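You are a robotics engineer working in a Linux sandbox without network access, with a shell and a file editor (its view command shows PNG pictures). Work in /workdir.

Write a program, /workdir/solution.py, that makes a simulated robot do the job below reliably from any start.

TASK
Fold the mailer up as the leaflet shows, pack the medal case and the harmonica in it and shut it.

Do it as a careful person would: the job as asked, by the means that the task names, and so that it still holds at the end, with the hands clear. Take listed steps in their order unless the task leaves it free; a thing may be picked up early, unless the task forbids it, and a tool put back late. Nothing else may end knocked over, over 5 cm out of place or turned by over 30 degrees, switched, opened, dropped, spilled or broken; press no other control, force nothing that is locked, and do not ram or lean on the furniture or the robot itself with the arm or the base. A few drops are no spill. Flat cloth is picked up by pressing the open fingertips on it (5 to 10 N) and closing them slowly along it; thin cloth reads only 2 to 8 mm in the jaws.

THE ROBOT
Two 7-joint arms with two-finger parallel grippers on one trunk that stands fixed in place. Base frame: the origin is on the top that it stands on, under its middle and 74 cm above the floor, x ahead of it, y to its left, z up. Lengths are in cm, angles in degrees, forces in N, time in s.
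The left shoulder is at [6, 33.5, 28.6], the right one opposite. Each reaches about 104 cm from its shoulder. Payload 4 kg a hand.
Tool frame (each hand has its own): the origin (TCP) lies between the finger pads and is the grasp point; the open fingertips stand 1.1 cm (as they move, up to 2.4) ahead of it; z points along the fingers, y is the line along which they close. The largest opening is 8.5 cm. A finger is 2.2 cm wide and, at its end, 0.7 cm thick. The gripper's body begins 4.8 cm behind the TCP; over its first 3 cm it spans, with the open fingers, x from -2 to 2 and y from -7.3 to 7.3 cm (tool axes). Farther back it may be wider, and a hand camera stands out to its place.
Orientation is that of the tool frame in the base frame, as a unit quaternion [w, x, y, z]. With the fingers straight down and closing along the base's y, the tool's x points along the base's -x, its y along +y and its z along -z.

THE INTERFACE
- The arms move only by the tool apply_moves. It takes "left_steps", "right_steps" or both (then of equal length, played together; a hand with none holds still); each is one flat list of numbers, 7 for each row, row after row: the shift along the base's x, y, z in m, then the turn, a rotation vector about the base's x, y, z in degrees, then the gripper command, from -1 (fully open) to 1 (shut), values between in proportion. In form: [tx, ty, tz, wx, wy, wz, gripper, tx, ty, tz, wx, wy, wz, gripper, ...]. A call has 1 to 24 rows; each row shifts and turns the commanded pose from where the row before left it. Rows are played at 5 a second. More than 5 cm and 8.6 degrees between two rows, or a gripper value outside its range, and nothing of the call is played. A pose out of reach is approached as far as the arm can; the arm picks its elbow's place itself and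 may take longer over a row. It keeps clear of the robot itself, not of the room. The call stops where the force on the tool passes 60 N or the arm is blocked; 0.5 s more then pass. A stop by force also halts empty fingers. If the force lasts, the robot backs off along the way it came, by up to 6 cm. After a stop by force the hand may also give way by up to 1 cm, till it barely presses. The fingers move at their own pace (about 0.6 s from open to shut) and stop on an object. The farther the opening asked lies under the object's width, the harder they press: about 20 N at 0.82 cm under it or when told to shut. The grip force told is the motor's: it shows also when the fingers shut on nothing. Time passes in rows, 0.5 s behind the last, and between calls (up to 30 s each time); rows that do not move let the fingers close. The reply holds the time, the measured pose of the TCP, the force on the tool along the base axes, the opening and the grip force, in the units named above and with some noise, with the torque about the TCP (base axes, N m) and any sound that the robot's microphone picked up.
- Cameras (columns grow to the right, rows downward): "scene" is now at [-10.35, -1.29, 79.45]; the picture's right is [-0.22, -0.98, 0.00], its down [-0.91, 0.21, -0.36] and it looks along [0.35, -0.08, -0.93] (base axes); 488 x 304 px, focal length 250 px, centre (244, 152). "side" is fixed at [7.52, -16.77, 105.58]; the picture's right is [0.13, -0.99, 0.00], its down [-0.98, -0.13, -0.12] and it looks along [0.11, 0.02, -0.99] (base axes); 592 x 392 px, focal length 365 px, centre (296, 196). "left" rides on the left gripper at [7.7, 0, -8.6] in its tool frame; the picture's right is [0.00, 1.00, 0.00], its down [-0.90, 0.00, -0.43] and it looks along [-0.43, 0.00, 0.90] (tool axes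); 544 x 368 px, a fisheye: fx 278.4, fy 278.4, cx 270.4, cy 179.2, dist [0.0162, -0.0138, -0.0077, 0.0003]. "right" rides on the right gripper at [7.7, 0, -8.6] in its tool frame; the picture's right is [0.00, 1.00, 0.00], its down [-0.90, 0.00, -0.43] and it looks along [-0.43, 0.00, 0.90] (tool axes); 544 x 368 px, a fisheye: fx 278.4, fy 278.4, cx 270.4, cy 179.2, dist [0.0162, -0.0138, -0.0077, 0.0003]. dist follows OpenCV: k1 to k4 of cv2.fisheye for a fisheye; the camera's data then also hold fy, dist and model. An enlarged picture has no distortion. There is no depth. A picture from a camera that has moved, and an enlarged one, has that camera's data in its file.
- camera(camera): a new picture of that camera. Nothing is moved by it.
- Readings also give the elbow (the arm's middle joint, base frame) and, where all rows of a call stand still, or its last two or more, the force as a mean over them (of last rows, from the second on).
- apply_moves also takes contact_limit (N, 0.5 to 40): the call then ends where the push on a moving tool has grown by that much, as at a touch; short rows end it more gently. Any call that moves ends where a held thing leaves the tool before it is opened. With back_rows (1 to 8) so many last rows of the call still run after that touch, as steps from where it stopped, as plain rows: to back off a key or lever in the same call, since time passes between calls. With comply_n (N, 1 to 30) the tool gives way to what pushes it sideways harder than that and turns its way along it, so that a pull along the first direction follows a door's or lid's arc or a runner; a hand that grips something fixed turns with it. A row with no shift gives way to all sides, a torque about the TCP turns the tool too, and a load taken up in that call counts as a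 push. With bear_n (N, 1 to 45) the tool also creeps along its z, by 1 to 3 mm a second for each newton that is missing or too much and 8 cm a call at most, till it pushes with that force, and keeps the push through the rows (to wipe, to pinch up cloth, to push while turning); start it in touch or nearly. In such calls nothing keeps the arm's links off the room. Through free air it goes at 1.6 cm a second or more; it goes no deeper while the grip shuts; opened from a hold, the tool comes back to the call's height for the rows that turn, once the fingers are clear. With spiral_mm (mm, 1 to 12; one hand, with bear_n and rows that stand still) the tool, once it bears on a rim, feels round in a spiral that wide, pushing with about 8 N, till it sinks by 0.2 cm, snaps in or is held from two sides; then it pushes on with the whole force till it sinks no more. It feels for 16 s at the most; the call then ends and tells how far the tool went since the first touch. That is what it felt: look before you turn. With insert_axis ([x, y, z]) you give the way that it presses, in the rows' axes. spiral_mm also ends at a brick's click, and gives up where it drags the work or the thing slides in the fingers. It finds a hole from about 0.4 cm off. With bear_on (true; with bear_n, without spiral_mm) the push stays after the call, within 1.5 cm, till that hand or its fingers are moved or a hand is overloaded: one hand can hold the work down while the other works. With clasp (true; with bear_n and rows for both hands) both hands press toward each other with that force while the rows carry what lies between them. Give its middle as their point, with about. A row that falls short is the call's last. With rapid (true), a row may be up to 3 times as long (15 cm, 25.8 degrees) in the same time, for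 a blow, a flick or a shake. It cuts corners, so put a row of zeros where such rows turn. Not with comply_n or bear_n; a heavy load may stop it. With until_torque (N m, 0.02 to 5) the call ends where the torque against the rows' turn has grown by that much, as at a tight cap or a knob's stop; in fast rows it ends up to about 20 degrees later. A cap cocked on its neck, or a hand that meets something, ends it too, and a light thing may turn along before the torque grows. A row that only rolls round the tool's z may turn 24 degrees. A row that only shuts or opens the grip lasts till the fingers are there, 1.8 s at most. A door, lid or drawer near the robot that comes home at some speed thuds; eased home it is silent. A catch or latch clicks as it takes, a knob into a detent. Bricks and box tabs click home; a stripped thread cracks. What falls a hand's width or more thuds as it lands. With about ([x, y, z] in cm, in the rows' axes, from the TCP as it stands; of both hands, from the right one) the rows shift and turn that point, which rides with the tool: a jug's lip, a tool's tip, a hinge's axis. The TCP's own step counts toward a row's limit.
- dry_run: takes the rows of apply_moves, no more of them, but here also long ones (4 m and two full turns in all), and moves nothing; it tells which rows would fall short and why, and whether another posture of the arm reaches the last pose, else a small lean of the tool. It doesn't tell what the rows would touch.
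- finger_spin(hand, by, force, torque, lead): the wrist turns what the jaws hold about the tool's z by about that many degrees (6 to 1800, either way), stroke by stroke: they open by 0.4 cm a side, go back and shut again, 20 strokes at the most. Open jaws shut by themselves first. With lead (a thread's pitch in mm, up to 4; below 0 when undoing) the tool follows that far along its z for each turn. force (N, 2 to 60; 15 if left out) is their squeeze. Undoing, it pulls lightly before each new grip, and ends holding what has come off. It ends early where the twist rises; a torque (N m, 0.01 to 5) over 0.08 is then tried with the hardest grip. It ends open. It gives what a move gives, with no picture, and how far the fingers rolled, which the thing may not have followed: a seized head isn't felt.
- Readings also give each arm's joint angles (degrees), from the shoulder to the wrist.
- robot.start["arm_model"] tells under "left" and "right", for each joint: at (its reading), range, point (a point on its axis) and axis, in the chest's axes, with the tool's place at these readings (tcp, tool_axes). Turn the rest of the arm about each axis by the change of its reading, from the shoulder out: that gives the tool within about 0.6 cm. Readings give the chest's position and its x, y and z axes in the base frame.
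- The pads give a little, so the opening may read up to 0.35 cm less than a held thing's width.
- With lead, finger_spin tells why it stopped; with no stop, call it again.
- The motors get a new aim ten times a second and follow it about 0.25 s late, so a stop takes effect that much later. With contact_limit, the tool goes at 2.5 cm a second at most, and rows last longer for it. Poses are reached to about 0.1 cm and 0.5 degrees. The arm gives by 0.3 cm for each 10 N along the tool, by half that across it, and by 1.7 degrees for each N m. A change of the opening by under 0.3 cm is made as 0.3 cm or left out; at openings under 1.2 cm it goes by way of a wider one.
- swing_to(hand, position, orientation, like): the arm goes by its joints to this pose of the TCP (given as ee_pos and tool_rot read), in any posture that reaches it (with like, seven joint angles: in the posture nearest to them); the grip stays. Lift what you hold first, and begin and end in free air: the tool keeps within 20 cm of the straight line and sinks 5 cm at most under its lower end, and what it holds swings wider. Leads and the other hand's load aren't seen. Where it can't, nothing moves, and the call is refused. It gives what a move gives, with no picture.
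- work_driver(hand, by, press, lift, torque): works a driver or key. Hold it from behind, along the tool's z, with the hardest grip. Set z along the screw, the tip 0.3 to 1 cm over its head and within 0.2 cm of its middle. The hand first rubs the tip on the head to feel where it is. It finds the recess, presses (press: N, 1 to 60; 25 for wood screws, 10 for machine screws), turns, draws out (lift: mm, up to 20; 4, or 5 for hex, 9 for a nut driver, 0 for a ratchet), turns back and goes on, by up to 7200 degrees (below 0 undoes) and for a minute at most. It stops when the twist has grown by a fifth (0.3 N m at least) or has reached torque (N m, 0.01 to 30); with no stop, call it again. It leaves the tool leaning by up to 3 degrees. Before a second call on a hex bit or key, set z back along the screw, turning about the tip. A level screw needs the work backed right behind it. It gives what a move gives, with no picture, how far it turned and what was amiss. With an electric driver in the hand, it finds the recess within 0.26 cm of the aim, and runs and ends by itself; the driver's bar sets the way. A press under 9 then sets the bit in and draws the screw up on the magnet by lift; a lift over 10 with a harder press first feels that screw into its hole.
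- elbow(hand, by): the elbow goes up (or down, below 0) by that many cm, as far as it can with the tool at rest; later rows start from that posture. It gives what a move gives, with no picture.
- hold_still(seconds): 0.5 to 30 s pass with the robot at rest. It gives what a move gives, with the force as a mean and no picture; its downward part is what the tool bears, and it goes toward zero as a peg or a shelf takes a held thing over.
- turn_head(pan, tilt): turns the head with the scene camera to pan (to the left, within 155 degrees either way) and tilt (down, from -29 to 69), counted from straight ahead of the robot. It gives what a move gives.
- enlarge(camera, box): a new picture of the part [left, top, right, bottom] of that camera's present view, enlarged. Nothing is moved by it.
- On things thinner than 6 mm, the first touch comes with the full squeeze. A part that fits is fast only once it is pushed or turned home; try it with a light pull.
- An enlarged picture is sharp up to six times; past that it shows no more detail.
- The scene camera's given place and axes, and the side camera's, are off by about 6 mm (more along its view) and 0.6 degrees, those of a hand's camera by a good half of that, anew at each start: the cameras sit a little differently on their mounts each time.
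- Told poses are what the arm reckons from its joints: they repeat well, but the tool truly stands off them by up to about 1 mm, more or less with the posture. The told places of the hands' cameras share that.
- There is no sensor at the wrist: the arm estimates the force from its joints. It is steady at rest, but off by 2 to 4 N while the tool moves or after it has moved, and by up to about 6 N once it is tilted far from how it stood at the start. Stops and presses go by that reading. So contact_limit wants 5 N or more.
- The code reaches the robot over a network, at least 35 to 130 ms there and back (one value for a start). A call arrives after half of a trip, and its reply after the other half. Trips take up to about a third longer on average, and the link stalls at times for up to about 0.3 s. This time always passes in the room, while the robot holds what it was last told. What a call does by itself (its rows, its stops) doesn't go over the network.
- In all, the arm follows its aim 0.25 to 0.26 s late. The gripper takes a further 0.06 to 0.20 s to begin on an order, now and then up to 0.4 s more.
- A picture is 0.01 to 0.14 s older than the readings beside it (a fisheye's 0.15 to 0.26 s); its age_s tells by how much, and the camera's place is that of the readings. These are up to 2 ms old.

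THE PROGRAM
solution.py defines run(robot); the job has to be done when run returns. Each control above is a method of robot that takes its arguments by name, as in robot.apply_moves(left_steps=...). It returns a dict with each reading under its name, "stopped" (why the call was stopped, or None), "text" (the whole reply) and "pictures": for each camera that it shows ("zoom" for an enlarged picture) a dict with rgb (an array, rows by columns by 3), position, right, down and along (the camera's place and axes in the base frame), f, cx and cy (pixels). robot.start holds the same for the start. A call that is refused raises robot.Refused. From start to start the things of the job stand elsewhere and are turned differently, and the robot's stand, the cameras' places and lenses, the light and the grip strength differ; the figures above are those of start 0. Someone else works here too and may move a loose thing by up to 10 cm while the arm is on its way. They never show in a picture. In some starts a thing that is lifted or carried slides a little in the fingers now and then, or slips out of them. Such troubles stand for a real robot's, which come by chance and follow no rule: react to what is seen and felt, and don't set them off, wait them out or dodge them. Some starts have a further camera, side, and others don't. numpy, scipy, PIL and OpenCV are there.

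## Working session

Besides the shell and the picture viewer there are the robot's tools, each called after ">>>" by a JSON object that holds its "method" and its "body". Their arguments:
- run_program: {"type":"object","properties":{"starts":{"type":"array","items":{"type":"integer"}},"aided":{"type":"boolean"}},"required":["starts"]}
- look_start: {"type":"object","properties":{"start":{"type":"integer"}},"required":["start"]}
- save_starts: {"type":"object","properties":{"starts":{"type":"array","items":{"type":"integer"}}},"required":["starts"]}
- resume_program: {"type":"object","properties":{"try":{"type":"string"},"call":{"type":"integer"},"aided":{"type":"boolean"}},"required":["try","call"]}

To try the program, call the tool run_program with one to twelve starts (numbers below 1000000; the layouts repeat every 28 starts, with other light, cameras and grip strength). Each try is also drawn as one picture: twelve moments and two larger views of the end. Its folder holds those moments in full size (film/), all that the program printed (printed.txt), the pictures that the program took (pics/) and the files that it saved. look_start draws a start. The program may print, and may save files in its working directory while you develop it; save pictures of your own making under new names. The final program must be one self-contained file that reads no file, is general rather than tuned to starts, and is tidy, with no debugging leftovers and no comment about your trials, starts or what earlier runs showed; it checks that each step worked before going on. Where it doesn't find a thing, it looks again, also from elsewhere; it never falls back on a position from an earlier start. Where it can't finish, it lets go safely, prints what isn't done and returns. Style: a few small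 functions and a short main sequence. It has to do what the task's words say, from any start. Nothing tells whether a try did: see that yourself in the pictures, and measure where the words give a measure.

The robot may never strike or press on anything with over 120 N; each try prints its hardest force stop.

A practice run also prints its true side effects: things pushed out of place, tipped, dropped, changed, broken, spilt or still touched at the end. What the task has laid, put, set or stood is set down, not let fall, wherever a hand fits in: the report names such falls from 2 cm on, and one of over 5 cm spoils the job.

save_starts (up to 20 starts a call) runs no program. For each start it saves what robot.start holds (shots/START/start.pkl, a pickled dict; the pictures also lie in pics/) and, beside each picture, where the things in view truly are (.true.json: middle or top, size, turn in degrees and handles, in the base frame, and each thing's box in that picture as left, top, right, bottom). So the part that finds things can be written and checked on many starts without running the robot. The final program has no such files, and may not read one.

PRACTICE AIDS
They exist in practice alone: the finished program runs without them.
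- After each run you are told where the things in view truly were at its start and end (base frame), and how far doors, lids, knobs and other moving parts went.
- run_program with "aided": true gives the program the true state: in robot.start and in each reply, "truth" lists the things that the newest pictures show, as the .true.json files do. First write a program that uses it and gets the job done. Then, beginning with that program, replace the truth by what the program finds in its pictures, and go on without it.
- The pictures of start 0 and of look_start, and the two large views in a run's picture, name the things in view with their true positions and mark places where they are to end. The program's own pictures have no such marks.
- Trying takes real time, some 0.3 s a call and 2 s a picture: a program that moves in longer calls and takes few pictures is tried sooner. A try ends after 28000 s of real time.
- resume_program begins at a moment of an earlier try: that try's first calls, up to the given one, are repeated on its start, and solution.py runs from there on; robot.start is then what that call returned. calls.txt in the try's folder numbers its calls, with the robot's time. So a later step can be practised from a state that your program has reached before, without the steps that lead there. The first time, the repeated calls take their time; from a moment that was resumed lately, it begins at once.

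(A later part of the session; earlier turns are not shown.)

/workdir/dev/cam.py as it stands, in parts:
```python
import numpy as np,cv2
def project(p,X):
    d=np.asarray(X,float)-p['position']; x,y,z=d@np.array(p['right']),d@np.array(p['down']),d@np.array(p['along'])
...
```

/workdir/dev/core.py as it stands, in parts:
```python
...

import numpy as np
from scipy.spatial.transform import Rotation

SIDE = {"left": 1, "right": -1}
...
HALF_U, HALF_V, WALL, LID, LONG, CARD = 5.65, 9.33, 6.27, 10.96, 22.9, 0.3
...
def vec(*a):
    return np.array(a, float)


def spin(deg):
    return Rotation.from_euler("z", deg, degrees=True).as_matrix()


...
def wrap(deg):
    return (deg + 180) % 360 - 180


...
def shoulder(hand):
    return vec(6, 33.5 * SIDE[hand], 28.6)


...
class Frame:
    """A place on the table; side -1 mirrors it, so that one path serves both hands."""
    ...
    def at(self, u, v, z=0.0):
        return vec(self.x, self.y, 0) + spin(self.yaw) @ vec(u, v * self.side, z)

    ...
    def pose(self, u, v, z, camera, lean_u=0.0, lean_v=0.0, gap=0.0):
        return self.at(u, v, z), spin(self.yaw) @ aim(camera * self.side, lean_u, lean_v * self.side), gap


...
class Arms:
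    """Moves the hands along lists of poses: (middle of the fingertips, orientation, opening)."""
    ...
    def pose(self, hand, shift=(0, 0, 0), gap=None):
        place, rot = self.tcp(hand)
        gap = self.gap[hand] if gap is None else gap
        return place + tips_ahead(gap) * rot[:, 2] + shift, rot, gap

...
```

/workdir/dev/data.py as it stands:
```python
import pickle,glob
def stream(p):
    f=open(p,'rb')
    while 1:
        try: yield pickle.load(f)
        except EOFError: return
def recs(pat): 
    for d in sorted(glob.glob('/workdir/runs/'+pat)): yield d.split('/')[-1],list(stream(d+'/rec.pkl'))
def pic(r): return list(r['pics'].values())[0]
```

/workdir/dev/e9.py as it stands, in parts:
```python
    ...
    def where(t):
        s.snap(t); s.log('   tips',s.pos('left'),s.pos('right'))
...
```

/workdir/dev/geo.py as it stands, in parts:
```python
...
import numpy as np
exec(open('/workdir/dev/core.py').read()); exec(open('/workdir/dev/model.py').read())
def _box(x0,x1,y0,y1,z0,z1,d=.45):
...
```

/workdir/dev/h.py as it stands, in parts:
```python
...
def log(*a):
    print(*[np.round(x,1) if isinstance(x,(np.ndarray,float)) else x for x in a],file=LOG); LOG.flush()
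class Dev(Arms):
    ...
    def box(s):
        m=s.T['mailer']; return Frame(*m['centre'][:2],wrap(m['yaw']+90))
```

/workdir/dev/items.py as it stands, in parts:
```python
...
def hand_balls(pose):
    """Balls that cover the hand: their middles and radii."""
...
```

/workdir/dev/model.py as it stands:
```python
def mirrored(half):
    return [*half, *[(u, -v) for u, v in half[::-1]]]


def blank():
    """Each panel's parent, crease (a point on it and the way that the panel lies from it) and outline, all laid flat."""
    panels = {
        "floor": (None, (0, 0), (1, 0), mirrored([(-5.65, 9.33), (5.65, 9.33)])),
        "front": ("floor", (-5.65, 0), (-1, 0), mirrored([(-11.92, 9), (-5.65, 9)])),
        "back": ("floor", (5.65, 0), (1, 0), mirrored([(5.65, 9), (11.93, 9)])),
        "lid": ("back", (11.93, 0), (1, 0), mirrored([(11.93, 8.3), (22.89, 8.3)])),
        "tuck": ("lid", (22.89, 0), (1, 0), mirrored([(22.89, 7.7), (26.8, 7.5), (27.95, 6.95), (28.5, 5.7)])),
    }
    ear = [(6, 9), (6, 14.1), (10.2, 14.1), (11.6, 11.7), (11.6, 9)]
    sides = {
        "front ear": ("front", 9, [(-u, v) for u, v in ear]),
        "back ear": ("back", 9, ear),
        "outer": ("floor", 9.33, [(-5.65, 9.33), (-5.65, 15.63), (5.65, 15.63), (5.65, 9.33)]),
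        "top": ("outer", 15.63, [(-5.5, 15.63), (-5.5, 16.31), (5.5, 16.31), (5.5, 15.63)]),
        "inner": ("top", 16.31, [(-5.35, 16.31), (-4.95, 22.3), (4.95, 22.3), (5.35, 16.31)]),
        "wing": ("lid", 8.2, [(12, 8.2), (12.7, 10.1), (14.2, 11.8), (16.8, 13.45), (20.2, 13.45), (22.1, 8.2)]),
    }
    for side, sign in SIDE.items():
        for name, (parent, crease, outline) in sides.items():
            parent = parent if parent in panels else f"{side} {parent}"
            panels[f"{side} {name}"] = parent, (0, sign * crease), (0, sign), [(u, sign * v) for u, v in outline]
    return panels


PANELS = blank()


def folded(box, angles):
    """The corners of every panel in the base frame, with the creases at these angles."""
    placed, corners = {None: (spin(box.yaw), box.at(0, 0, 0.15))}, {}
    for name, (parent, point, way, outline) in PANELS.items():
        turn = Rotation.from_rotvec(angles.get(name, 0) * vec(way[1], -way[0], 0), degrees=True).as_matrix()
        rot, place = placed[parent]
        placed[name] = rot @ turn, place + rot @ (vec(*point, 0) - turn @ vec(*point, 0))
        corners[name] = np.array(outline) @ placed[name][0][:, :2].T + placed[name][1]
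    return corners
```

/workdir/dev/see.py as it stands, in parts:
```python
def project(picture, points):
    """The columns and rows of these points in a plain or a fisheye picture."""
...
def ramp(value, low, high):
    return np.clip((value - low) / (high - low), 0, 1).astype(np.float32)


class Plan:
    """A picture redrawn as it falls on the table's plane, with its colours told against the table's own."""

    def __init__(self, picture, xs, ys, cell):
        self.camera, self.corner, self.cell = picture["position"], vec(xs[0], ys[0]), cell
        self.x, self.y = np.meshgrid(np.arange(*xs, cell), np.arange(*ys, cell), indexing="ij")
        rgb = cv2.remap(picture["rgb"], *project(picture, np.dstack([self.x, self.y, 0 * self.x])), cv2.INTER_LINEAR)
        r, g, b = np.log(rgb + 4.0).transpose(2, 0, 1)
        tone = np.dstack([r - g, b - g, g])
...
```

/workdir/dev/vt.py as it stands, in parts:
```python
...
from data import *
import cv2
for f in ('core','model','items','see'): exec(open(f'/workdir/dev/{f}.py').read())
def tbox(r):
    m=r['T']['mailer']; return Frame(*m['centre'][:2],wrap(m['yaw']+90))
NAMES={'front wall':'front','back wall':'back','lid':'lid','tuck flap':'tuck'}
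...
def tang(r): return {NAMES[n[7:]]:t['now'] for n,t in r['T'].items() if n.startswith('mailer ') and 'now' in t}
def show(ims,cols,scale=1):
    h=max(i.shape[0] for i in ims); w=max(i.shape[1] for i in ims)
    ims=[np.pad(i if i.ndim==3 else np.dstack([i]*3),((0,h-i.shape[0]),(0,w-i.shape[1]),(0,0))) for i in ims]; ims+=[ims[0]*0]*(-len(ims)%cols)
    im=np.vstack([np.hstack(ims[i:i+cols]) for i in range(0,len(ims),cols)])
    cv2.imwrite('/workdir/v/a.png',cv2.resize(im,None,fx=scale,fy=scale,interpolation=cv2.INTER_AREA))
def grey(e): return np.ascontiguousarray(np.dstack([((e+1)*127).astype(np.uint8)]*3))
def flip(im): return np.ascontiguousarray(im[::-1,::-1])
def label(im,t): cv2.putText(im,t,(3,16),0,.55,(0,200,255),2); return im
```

View /workdir/v/a.png

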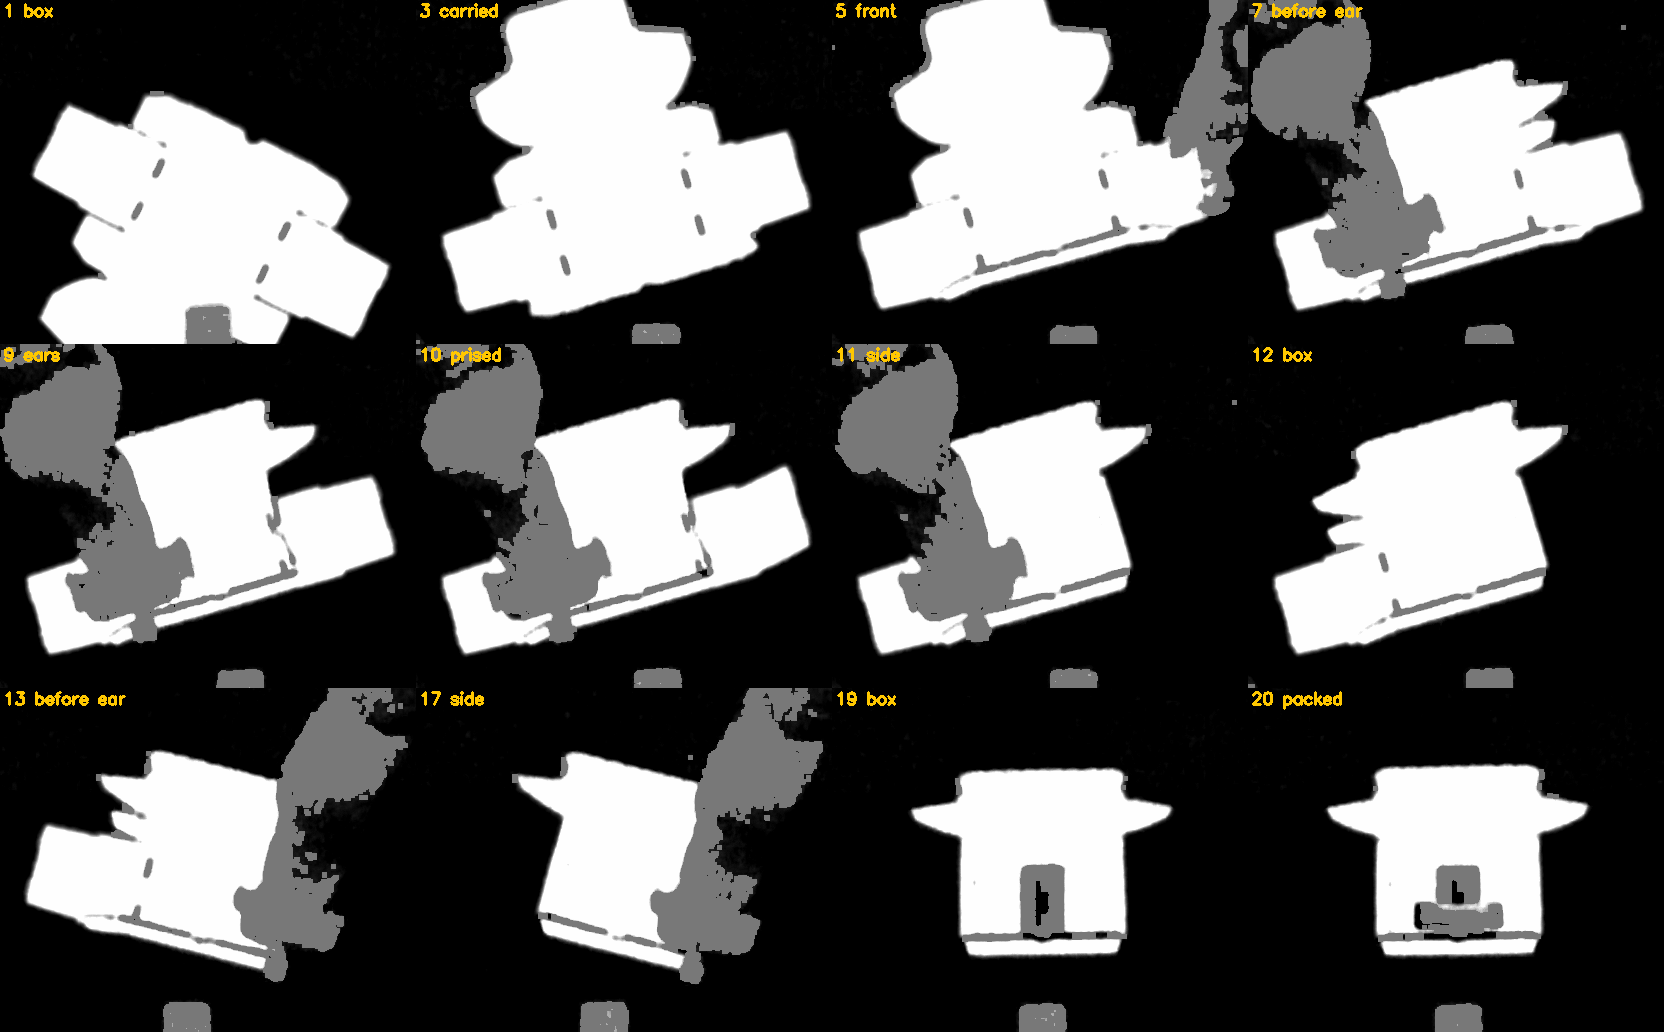

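```bash
cd /workdir && python - <<'E'
s=open('dev/see.py').read()
s=s[:s.index('class Plan')]
s+='''def robot_balls(arms):
    """Rows of middle and radius that cover both arms and the post."""
    chains = [(vec(0, 0, 0), vec(0, 0, 11), 5.3), (vec(-4, 0, 10), vec(-4, 0, 55), 4)]
    balls = []
    for hand in SIDE:
        middles, radii = hand_balls(arms.pose(hand, gap=arms.now[hand + "_finger_gap"]))
        elbow = vec(*arms.now[hand + "_elbow"])
        chains += [(middles[5], elbow, 5.5), (elbow, shoulder(hand), 6.5), (shoulder(hand), shoulder(hand) * (1, 1, 0), 5.2)]
        balls += list(np.column_stack([middles, radii + 0.7]))
    return balls + [(*middle, radius) for a, b, radius in chains for middle in np.linspace(a, b, 9)]


class Plan:
    """A picture redrawn as it falls on the table's plane, with its colours told against the table's own."""

    def __init__(self, picture, xs, ys, cell):
        self.camera, self.corner, self.cell = picture["position"], vec(xs[0], ys[0]), cell
        self.x, self.y = np.meshgrid(np.arange(*xs, cell), np.arange(*ys, cell), indexing="ij")
        points = np.dstack([self.x, self.y, 0 * self.x])
        rgb = cv2.remap(picture["rgb"], *project(picture, points), cv2.INTER_LINEAR)
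        rays = (points - self.camera) / np.linalg.norm(points - self.camera, axis=2, keepdims=True)
        self.seen = rgb.max(axis=2) > 0
        for *middle, radius in picture["robot"]:
            way = middle - self.camera
            if way @ way > (radius + 3) ** 2:
                self.seen &= rays @ way < np.sqrt(way @ way - radius ** 2)
        r, g, b = np.log(rgb + 4.0).transpose(2, 0, 1)
        tone = np.dstack([r - g, b - g, g])
        near = np.vstack([tone[self.seen & (g > 4) & (self.x < 36)], tone[0, 0]])
        table = np.percentile(near, 10, axis=0, method="lower")
        for _ in range(3):
            table = np.percentile(near[abs(near[:, 1] - table[1]) < 0.06], 50, axis=0, method="lower")
        self.red, self.blue, self.light = (tone - table).transpose(2, 0, 1)
        self.card = self.votes(ramp(self.blue - self.red, 0.05, 0.65))

    def votes(self, share):
        """1 for, -1 against, and next to nothing where the place is hidden."""
        return np.where(self.seen, 2 * share - 1, -0.02).astype(np.float32)

    def outline(self, corners, rise=0.0):
        """Where the camera, if it stands higher by rise, sees these corners; in sixteenths of a cell."""
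        spots = self.camera[:2] + (corners[:, :2] - self.camera[:2]) * self.camera[2] / (self.camera[2] + rise - corners[:, 2:])
        return np.round(16 * (spots - self.corner)[:, ::-1] / self.cell).astype(np.int32)

    def blank(self):
        return np.zeros(self.x.shape, np.float32)


def frame_of(state):
    return Frame(state["x"], state["y"], wrap(state["yaw"]))


def mailer_mask(plan, state):
    """1 where the mailer's blue faces should be seen; the cut edges of what stands up are not blue."""
    mask, rims = plan.blank(), []
    for name, (corners, normal) in folded(frame_of(state), state).items():
        half = normal * np.sign(normal @ (plan.camera - corners[0])) * CARD / 2
        cv2.fillPoly(mask, [plan.outline(corners + half, state["rise"])], 1, shift=4)
        if name in RIMS and abs(normal[2]) < 0.7 and state.get(name.split()[0] + " outer", 0) < 45 and state.get("lid", 0) < 45:
            rims += [np.vstack([corners[[i, i + 1]] + half, corners[[i + 1, i]] - half]) for i in RIMS[name]]
    for rim in rims:
        cv2.fillPoly(mask, [plan.outline(rim, state["rise"])], 0.3, shift=4)
    return mask


def search(plan, votes, mask_of, state, yaws):
    """The best of all places in the plan at these turns, with its score."""
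    best = -np.inf, state
    for yaw in yaws:
        mask = mask_of(plan, {**state, "yaw": yaw})
        left, top, width, height = cv2.boundingRect((mask != 0).astype(np.uint8))
        room = cv2.copyMakeBorder(votes, *[20] * 4, cv2.BORDER_CONSTANT, value=0)
        _, score, _, (column, row) = cv2.minMaxLoc(cv2.matchTemplate(room, mask[top:top + height, left:left + width], cv2.TM_CCORR))
        if score > best[0]:
            best = score, {**state, "x": state["x"] + (row - 20 - top) * plan.cell, "y": state["y"] + (column - 20 - left) * plan.cell, "yaw": yaw}
    return best


def climb(score, state, steps):
    """Change one value after the other, in ever smaller steps, while the score grows."""
    best = score(state)
    for size in (1, 0.5, 0.25, 0.12, 0.06):
        for _ in range(8):
            before = best
            for name, sign in itertools.product(steps, (1, -1)):
                trial = {**state, name: state[name] + sign * size * steps[name]}
                if (value := score(trial)) > best:
                    best, state = value, trial
            if best == before:
                break
    return state


def window(state, margin):
    corners = np.vstack([c for c, _ in folded(frame_of(state), state).values()])
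    corners[:, 0] += corners[:, 2] * 0.6
    return np.column_stack([corners.min(axis=0) - margin, corners.max(axis=0) + margin])[:2]


def fit_mailer(picture, state, spread=30, doubtful=(), loose=()):
    """The mailer's place, and the angles of the creases that stand up or are in doubt, that explain the picture best."""
    rough = Plan(picture, *window(state, 22), 0.5)
    for _ in range(2):
        _, state = search(rough, rough.card, mailer_mask, state, state["yaw"] + np.arange(-spread, spread + 1, 3))
        spread = 6
    plan = Plan(picture, *window(state, 5), 0.1)
    score = lambda trial: np.vdot(plan.card, mailer_mask(plan, trial))
    steps = {"x": 0.6, "y": 0.6, "yaw": 2, **{name: 6 for name in doubtful}, **{name: 1 if name == "rise" else 4 for name in loose}}
    state = climb(score, state, {name: steps[name] for name in ("x", "y", "yaw")})
    for name in doubtful:
        state = max(({**state, name: angle} for angle in range(-12, 124, 3)), key=score)
    state = climb(score, state, steps)
    mask = mailer_mask(plan, state) * plan.seen
    return state, np.vdot(plan.card, mask) / (mask.sum() + 1)
'''
open('dev/see.py','w').write(s)
m=open('dev/model.py').read()
m=m[:m.index('PANELS = blank()')]+'''PANELS = blank()
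RIMS = {"front": [3], **{f"{side} {end} ear": [2, 3] for side in SIDE for end in ("front", "back")}}


def folded(box, angles):
    """The corners and the normal of every panel in the base frame, with the creases at these angles."""
    placed, panels = {None: (spin(box.yaw), box.at(0, 0, CARD / 2))}, {}
    for name, (parent, point, way, outline) in PANELS.items():
        turn = cv2.Rodrigues(np.radians(angles.get(name, 0)) * vec(way[1], -way[0], 0))[0]
        rot, place = placed[parent]
        rot, place = placed[name] = rot @ turn, place + rot @ (vec(*point, 0) - turn @ vec(*point, 0))
        panels[name] = np.array(outline) @ rot[:, :2].T + place, rot[:, 2]
    return panels
'''
m=m.replace('"front": ("floor", (-5.65, 0), (-1, 0), mirrored([(-11.92, 9), (-5.65, 9)])),','"front": ("floor", (-5.65, 0), (-1, 0), mirrored([(-5.65, 9), (-11.92, 9)])),').replace('RIMS = {"front": [3]','RIMS = {"front": [1]')
open('dev/model.py','w').write(m)
g=open('dev/geo.py').read().replace("import numpy as np\n","import numpy as np,cv2\n"); open('dev/geo.py','w').write(g)
c=open('dev/chk').read().replace("C=folded(Frame(*st['box'][:3]),{AB[a]:v for a,v in st.items() if a in AB})","C={k:v[0] for k,v in folded(Frame(*st['box'][:3]),{AB[a]:v for a,v in st.items() if a in AB}).items()}"); open('dev/chk','w').write(c)
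c=open('dev/core.py').read().replace("import numpy as np\n","import cv2\nimport numpy as np\n"); open('dev/core.py','w').write(c)
v=open('dev/vt.py').read()
v+='''class FakeRobot:
    def __init__(s,now): s.start=now
def rp(r): return {**pic(r),'robot':robot_balls(Arms(FakeRobot(r['now'])))}
def st(b,**k): return dict(x=b.x,y=b.y,yaw=b.yaw,rise=0,**k)
def corrected(picture,seen,true):
    turn=spin(true.yaw-seen['yaw'])
    return {**picture,**{a:turn@picture[a] for a in('right','down','along')},'position':true.at(0,0,seen['rise'])+turn@(picture['position']-frame_of(seen).at(0,0))}
def overlay(P,s):
    im=grey(P.card); m=mailer_mask(P,s); im[cv2.morphologyEx((m>.5).astype(np.uint8),cv2.MORPH_GRADIENT,np.ones((2,2)))>0]=(0,0,255); return flip(im)
'''
open('dev/vt.py','w').write(v)
E
cat > /tmp/m.py <<'E'
exec(open('/workdir/dev/vt.py').read())
for name,R in recs('088*'):
    t0=time.time()
    r=[x for x in R if x['tag']=='zoom'][0]; b=tbox(r)
    s,q=fit_mailer(rp(R[0]),st(Frame(15,0,0)),180); s0=s
    s,q=fit_mailer(rp(r),s,10,loose=['rise'])
    out=f"{name[9:]:4} survey {s0['x']-b.x:5.2f} {s0['y']-b.y:5.2f} {wrap(s0['yaw']-b.yaw):5.1f} zoom {s['x']-b.x:5.2f} {s['y']-b.y:5.2f} {wrap(s['yaw']-b.yaw):5.1f} r{s['rise']:5.2f} q{q:.2f}"
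    H=[]
    for r in R:
        if r['tag']=='calib':
            h,q=fit_mailer(rp(r),{**s,'rise':0},10,loose=['rise']); H.append([h['x']-b.x,h['y']-b.y,wrap(h['yaw']-b.yaw)]); out+=f" | {H[-1][0]:5.2f} {H[-1][1]:5.2f} {H[-1][2]:5.1f} r{h['rise']:5.2f} q{q:.2f}"
    print(out,'=>',np.round(np.mean(H,0),2),round(time.time()-t0,1))
E
python /tmp/m.py | cut -c1-900
```

```text
118  survey  0.99 -0.25  -0.5 zoom  1.21 -0.10  -0.4 r 0.56 q0.95 |  0.24 -0.21  -0.4 r-0.50 q0.97 | -0.11 -0.10  -0.4 r-0.50 q0.97 => [ 0.07 -0.16 -0.38] 2.9
149  survey -0.37  0.45  -0.7 zoom -0.34  0.41  -0.5 r-0.06 q0.99 |  0.09  0.04  -0.2 r 0.00 q0.98 | -0.34 -0.35  -0.2 r 0.00 q0.97 => [-0.12 -0.16 -0.24] 2.4
179  survey  0.33 -0.32   0.0 zoom  0.36 -0.34   0.0 r 0.00 q0.98 |  0.32 -0.03   0.0 r 0.76 q0.98 | -0.32  0.06   0.0 r 0.88 q0.98 => [-0.    0.01  0.  ] 3.0
209  survey -0.28  1.22  -0.6 zoom -0.35  1.16  -0.6 r 0.06 q0.96 | -0.29 -0.26  -0.5 r 0.38 q0.98 |  0.34  0.24  -0.5 r 0.44 q0.96 => [ 0.03 -0.01 -0.51] 3.1
241  survey  0.30 -0.17   0.5 zoom  0.26 -0.17   0.5 r 0.00 q0.96 |  0.21 -0.32   0.3 r-0.44 q0.97 | -0.30  0.08   0.5 r-0.30 q0.97 => [-0.04 -0.12  0.37] 2.9
270  survey -1.56  0.08   0.5 zoom -1.20  0.34   0.4 r 0.74 q0.97 |  0.07  0.37   0.5 r 0.00 q0.97 | -0.27 -0.56   0.6 r 0.00 q0.97 => [-0.1  -0.09  0.58] 2.7
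302  survey -0.60 -0.55  -1.0 zoom -0.49 -0.44  -0.9 r 0.00 q0.97 | -0.07  0.06  -0.6 r 0.00 q0.95 | -0.15  0.34  -0.5 r 0.25 q0.96 => [-0.11  0.2  -0.54] 2.7
332  survey -1.61 -1.79  -0.5 zoom -1.01 -1.26   0.0 r 1.37 q0.95 | -0.06 -0.10   0.5 r-0.50 q0.97 |  0.10  0.55   0.4 r-0.56 q0.97 => [0.02 0.23 0.44] 3.2
362  survey  0.28  0.45   0.0 zoom  0.35  0.49  -0.1 r 0.12 q0.92 |  0.00  0.21   0.1 r-0.12 q0.96 | -0.28  0.02   0.1 r-0.12 q0.97 => [-0.14  0.12  0.13] 2.7
391  survey -1.37 -0.32   0.0 zoom -1.27 -0.17   0.5 r 0.25 q0.96 | -0.58 -0.14   0.0 r 0.75 q0.98 |  0.26  0.11  -0.1 r 0.63 q0.97 => [-0.16 -0.02 -0.06] 2.6
58   survey  0.50  0.20  -0.1 zoom  0.57  0.07  -0.1 r 0.36 q0.97 |  0.17  0.03  -0.1 r 0.75 q0.97 | -0.02 -0.24  -0.1 r 0.63 q0.97 => [ 0.08 -0.1  -0.12] 2.7
88   survey  0.10  0.33   0.0 zoom  0.10  0.37   0.1 r 0.06 q0.96 | -0.21 -0.35   0.8 r-0.25 q0.97 |  0.02  0.18   0.6 r-0.12 q0.97 => [-0.1  -0.09  0.7 ] 2.3
```

```bash
cd /workdir && python - <<'E'
s=open('dev/see.py').read()
s=s.replace('''    def outline(self, corners, rise=0.0):
        """Where the camera, if it stands higher by rise, sees these corners; in sixteenths of a cell."""
        spots = self.camera[:2] + (corners[:, :2] - self.camera[:2]) * self.camera[2] / (self.camera[2] + rise - corners[:, 2:])
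        return np.round(16 * (spots - self.corner)[:, ::-1] / self.cell).astype(np.int32)

    def blank(self):
        return np.zeros(self.x.shape, np.float32)
''','''    def paint(self, shapes):
        """A mask with each convex shape drawn in its shade, where the camera sees it."""
        mask = np.zeros(self.x.shape, np.uint8)
        for corners, shade in shapes:
            spots = self.camera[:2] + (corners[:, :2] - self.camera[:2]) / (1 - corners[:, 2:] / self.camera[2])
            sixteenths = np.round(16 * (spots - self.corner)[:, ::-1] / self.cell).astype(np.int32)
            cv2.fillConvexPoly(mask, cv2.convexHull(sixteenths), 250 * shade, cv2.LINE_AA, 4)
        return mask / np.float32(250)
''')
a=s.index('def mailer_mask'); b=s.index('def search')
s=s[:a]+'''def mailer_mask(plan, state):
    """1 where the mailer's blue faces should be seen; the cut edges of what stands up are not blue."""
    box, faces, rims = frame_of(state), [], []
    for name, (corners, normal) in folded(box, state).items():
        corners = box.at(0, 0) + (corners - box.at(0, 0)) * state["size"]
        half = normal * np.sign(normal @ (plan.camera - corners[0])) * CARD / 2
        faces.append((corners + half, 1))
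        if name in RIMS and abs(normal[2]) < 0.7 and state.get(name.split()[0] + " outer", 0) < 45 and state.get("lid", 0) < 45:
            rims += [(np.vstack([corners[i:i + 2] + half * 0.6, corners[i:i + 2] - half * 0.6]), 0.3) for i in RIMS[name]]
    return plan.paint(faces + rims)


'''+s[b:]
s=s.replace('1 if name == "rise" else 4','0.01 if name == "size" else 4')
open('dev/see.py','w').write(s)
v=open('dev/vt.py').read()
v=v.replace("rise=0,**k","size=1,**k").replace("true.at(0,0,seen['rise'])+turn@(picture['position']-frame_of(seen).at(0,0))","true.at(0,0)+turn@(picture['position']-frame_of(seen).at(0,0))/seen['size']")
open('dev/vt.py','w').write(v)
E
cat > /tmp/m.py <<'E'
exec(open('/workdir/dev/vt.py').read())
for name,R in recs('088*'):
    t0=time.time()
    r=[x for x in R if x['tag']=='zoom'][0]; b=tbox(r)
    s,q=fit_mailer(rp(R[0]),st(Frame(15,0,0)),180); s0=s
    s,q=fit_mailer(rp(r),s,10,loose=['size'])
    out=f"{name[9:]:4} zoom {s['x']-b.x:5.2f} {s['y']-b.y:5.2f} {wrap(s['yaw']-b.yaw):5.1f} s{s['size']*100-100:5.2f} q{q:.2f}"
    H=[]
    for r in R:
        if r['tag']=='calib':
            h,q=fit_mailer(rp(r),{**s,'size':1},10,loose=['size']); c=pic(r)['position']; p=c+(frame_of(h).at(0,0)-c)/h['size']; H.append([p[0]-b.x,p[1]-b.y,wrap(h['yaw']-b.yaw),h['x']-b.x,h['y']-b.y]); out+=f" | {H[-1][0]:5.2f} {H[-1][1]:5.2f} {H[-1][2]:5.1f} s{h['size']*100-100:5.2f} q{q:.2f}"
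    print(out,'=>',np.round(np.mean(H,0),2),round(time.time()-t0,1),round(b.x))
E
python /tmp/m.py | cut -c1-900
```

```text
118  zoom  0.97 -0.18  -0.3 s-1.00 q0.95 |  0.18 -0.21  -0.4 s 1.31 q0.97 | -0.13 -0.12  -0.4 s 1.38 q0.97 => [ 0.02 -0.16 -0.4   0.02 -0.17] 4.0 23
149  zoom -0.41  0.45  -0.5 s 0.62 q0.97 |  0.07  0.07  -0.3 s-0.19 q0.97 | -0.37 -0.31  -0.2 s 0.00 q0.97 => [-0.15 -0.12 -0.25 -0.14 -0.12] 3.3 14
179  zoom  0.36 -0.31   0.0 s 0.06 q0.97 |  0.33 -0.01   0.0 s-2.49 q0.98 | -0.37  0.11  -0.1 s-2.87 q0.98 => [-0.02  0.05 -0.06  0.18  0.05] 3.7 13
209  zoom -0.34  1.23  -0.7 s-0.13 q0.96 | -0.27 -0.31  -0.4 s-1.44 q0.98 |  0.34  0.23  -0.5 s-1.44 q0.96 => [ 0.04 -0.04 -0.43  0.28 -0.04] 3.1 3
241  zoom  0.26 -0.19   0.5 s-0.44 q0.96 |  0.23 -0.29   0.4 s 1.37 q0.97 | -0.33  0.14   0.5 s 0.87 q0.97 => [-0.05 -0.08  0.44 -0.07 -0.08] 3.1 23
270  zoom -1.56  0.11   0.5 s-1.37 q0.97 |  0.03  0.39   0.6 s-0.37 q0.97 | -0.19 -0.63   0.4 s-0.44 q0.97 => [-0.08 -0.12  0.5  -0.08 -0.12] 3.1 23
302  zoom -0.49 -0.41  -0.9 s-0.18 q0.97 | -0.14  0.06  -0.5 s-0.31 q0.95 | -0.18  0.35  -0.5 s-0.98 q0.96 => [-0.16  0.2  -0.48 -0.09  0.21] 3.6 6
332  zoom -1.48 -1.49  -0.0 s-2.31 q0.96 | -0.03 -0.06   0.5 s 1.44 q0.97 |  0.14  0.57   0.5 s 1.43 q0.97 => [0.05 0.25 0.48 0.05 0.25] 3.8 20
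362  zoom  0.31  0.49  -0.1 s-0.69 q0.93 | -0.02  0.20   0.1 s 0.37 q0.96 | -0.31 -0.01   0.0 s 0.31 q0.97 => [-0.16  0.09  0.07 -0.17  0.09] 3.8 17
391  zoom -1.35 -0.19   0.2 s-1.18 q0.97 | -0.54 -0.17   0.1 s-2.19 q0.97 |  0.27  0.12  -0.1 s-2.18 q0.97 => [-0.13 -0.03 -0.01 -0.13 -0.03] 3.5 20
58   zoom  0.54  0.10   0.0 s-0.94 q0.97 |  0.16  0.07  -0.1 s-1.93 q0.97 | -0.05 -0.26  -0.1 s-1.94 q0.97 => [ 0.05 -0.1  -0.12  0.25 -0.1 ] 3.6 10
88   zoom  0.06  0.39   0.2 s-0.68 q0.97 | -0.25 -0.32   0.7 s 0.50 q0.97 | -0.04  0.16   0.6 s 0.31 q0.97 => [-0.14 -0.08  0.68 -0.15 -0.08] 3.5 21
```

```bash
cd /workdir && cat > /tmp/m.py <<'E'
exec(open('/workdir/dev/vt.py').read())
print([n for n in sorted(NAMES)])
ims=[]
for pat in ('081*','086_start0'):
  for name,R in recs(pat):
    Z=[r for r in R if pic(r)['f']>300 and pic(r).get('model') is None]
    cal=None
    for i,r in enumerate(Z):
        b=tbox(r); A=tang(r); t0=time.time()
        if max(map(abs,A.values()))<3:
            cal=fit_mailer(rp(r),st(b),9,loose=['size'])[0],b; continue
        p=corrected(rp(r),*cal)
        nom={k:(0 if abs(v)<15 else 90 if v>70 else 25 if 'inner' in k else 45) for k,v in A.items()}
        loose=[k for k in('front','back','lid') if abs(A[k])>3]
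        doubt=[k for k in A if 'ear' in k and A['back']>40 and A[k.split()[0]+' outer']<30 and k.startswith('right' if b.yaw>0 else 'left')]+[k for k in A if 'inner' in k and 10<A[k]<40]
        for k in doubt: nom[k]=45
        s,q=fit_mailer(p,st(Frame(b.x+2,b.y-3,b.yaw+7),**nom),12,doubt,loose)
        e=spin(-b.yaw)@(frame_of(s).at(0,0)-b.at(0,0))
        print(name[:3],i,f"{r['tag']:10} du{e[0]:5.2f} dv{e[1]:5.2f} dy{wrap(s['yaw']-b.yaw):5.1f} q{q:.2f}",*[f"{k.replace('right ','R').replace('left ','L')}={s[k]:.0f}/{A[k]:.0f}" for k in loose+doubt],round(time.time()-t0,1))
        if name[:3]=='086': ims.append(label(overlay(Plan(p,(b.x-12,b.x+28),(b.y-26,b.y+26),.1),s),f"{i} {r['tag']}"))
show(ims[:9],3)
E
python /tmp/m.py | cut -c1-900
```

```text
['back wall', 'front wall', 'left back ear', 'left front ear', 'left inner wall', 'left lid wing', 'left outer wall', 'left wall top', 'lid', 'right back ear', 'right front ear', 'right inner wall', 'right lid wing', 'right outer wall', 'right wall top', 'tuck flap']
081 3 carried    du 0.01 dv 0.04 dy  0.4 q0.97 front=45/45 0.9
081 4 held       du 0.01 dv 0.04 dy  0.4 q0.97 front=45/45 0.8
081 5 front      du 0.06 dv-0.05 dy  0.5 q0.97 front=85/86 0.7
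081 6 walls      du 0.00 dv 0.07 dy  0.0 q0.94 front=85/86 back=94/88 lid=3/11 Rfront ear=144/-8 Rback ear=-14/-10 1.5
081 7 before ear du-0.01 dv 0.04 dy  0.0 q0.94 front=80/86 back=95/87 lid=0/11 Rfront ear=151/-8 Rback ear=-14/-10 1.7
081 8 before ear du 0.04 dv 0.03 dy  0.1 q0.93 front=79/86 back=94/88 lid=2/9 Rfront ear=143/-8 Rback ear=96/93 2.4
081 9 ears       du 0.06 dv 0.02 dy  0.1 q0.93 front=80/87 back=94/88 lid=0/9 Rfront ear=95/92 Rback ear=96/93 2.6
081 10 prised     du 0.09 dv 0.12 dy  0.3 q0.93 front=81/86 back=94/88 lid=0/9 Rfront ear=156/92 Rback ear=95/93 Rinner=19/25 2.6
081 11 side       du 0.35 dv 0.13 dy  1.2 q0.95 front=99/88 back=95/88 lid=1/9 1.3
081 12 box        du 0.25 dv 0.11 dy  0.6 q0.94 front=87/88 back=93/88 lid=3/9 1.5
081 13 before ear du-1.01 dv 0.24 dy -3.2 q0.94 front=79/88 back=90/88 lid=4/9 Lfront ear=158/-8 Lback ear=-14/-10 2.1
081 14 before ear du-1.56 dv 0.17 dy -4.9 q0.91 front=95/88 back=90/91 lid=5/7 Lfront ear=159/-8 Lback ear=36/95 3.0
081 15 ears       du-1.55 dv 0.09 dy -4.7 q0.90 front=78/91 back=90/91 lid=5/7 Lfront ear=121/96 Lback ear=41/95 2.9
081 16 prised     du-0.82 dv 0.09 dy -3.0 q0.92 front=96/91 back=92/91 lid=4/7 Lfront ear=144/96 Lback ear=57/95 Linner=13/21 3.0
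081 17 side       du-1.34 dv 0.08 dy -3.8 q0.93 front=97/91 back=90/90 lid=3/7 1.1
081 18 box        du 0.20 dv 0.07 dy  0.5 q0.95 front=90/91 back=91/90 lid=7/8 1.2
081 19 box        du-0.11 dv 0.07 dy  0.5 q0.85 front=95/91 back=91/90 lid=6/8 1.2
081 20 packed     du 0.19 dv 0.07 dy  0.5 q0.86 front=92/91 back=91/89 lid=5/7 1.4
081 21 held       du-1.21 dv 0.16 dy -3.4 q0.85 front=95/91 back=91/89 lid=2/7 1.5
086 4 carried    du 0.04 dv 0.02 dy -0.4 q0.97 front=48/46 0.9
086 5 held       du 0.02 dv 0.06 dy -0.5 q0.97 front=48/46 0.8
086 6 front      du-0.05 dv 0.08 dy -0.7 q0.97 front=87/86 1.0
086 7 walls      du-0.00 dv 0.04 dy -0.1 q0.94 front=85/85 back=96/87 lid=0/12 Rfront ear=156/-5 Rback ear=-12/-9 1.9
086 8 before ear du 0.04 dv 0.03 dy -0.1 q0.96 front=85/85 back=94/87 lid=4/12 Rfront ear=181/-5 Rback ear=-11/-9 2.5
086 9 before ear du 0.05 dv 0.06 dy  0.0 q0.95 front=84/85 back=94/87 lid=-0/9 Rfront ear=176/-5 Rback ear=93/94 2.7
086 10 ears       du 0.05 dv-0.02 dy  0.2 q0.94 front=86/86 back=96/87 lid=-4/9 Rfront ear=93/92 Rback ear=95/94 1.8
086 11 prised     du 0.09 dv-0.04 dy  0.1 q0.96 front=86/86 back=90/87 lid=4/9 Rfront ear=93/92 Rback ear=94/94 Rinner=26/26 2.1
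```

```bash
cd /workdir && cat > /tmp/m.py <<'E'
exec(open('/workdir/dev/vt.py').read())
ims=[]
for name,R in recs('081*'):
    Z=[r for r in R if pic(r)['f']>300 and pic(r).get('model') is None]
    cal=fit_mailer(rp(Z[1]),st(tbox(Z[1])),9,loose=['size'])[0],tbox(Z[1])
    for i in (7,14,17,20):
        r=Z[i]; b=tbox(r); A=tang(r); p=corrected(rp(r),*cal)
        P=Plan(p,(b.x-10,b.x+22),(b.y-24,b.y+24),.06)
        ims.append(label(overlay(P,st(b,**A)),f"{i} {r['tag']}"))
        ims.append(flip(cv2.remap(p['rgb'],*project(p,np.dstack([P.x,P.y,0*P.x])),cv2.INTER_CUBIC)[:,:,::-1]))
show(ims[:6],2)
E
python /tmp/m.py | cut -c1-900
```

```text
(no output)
```

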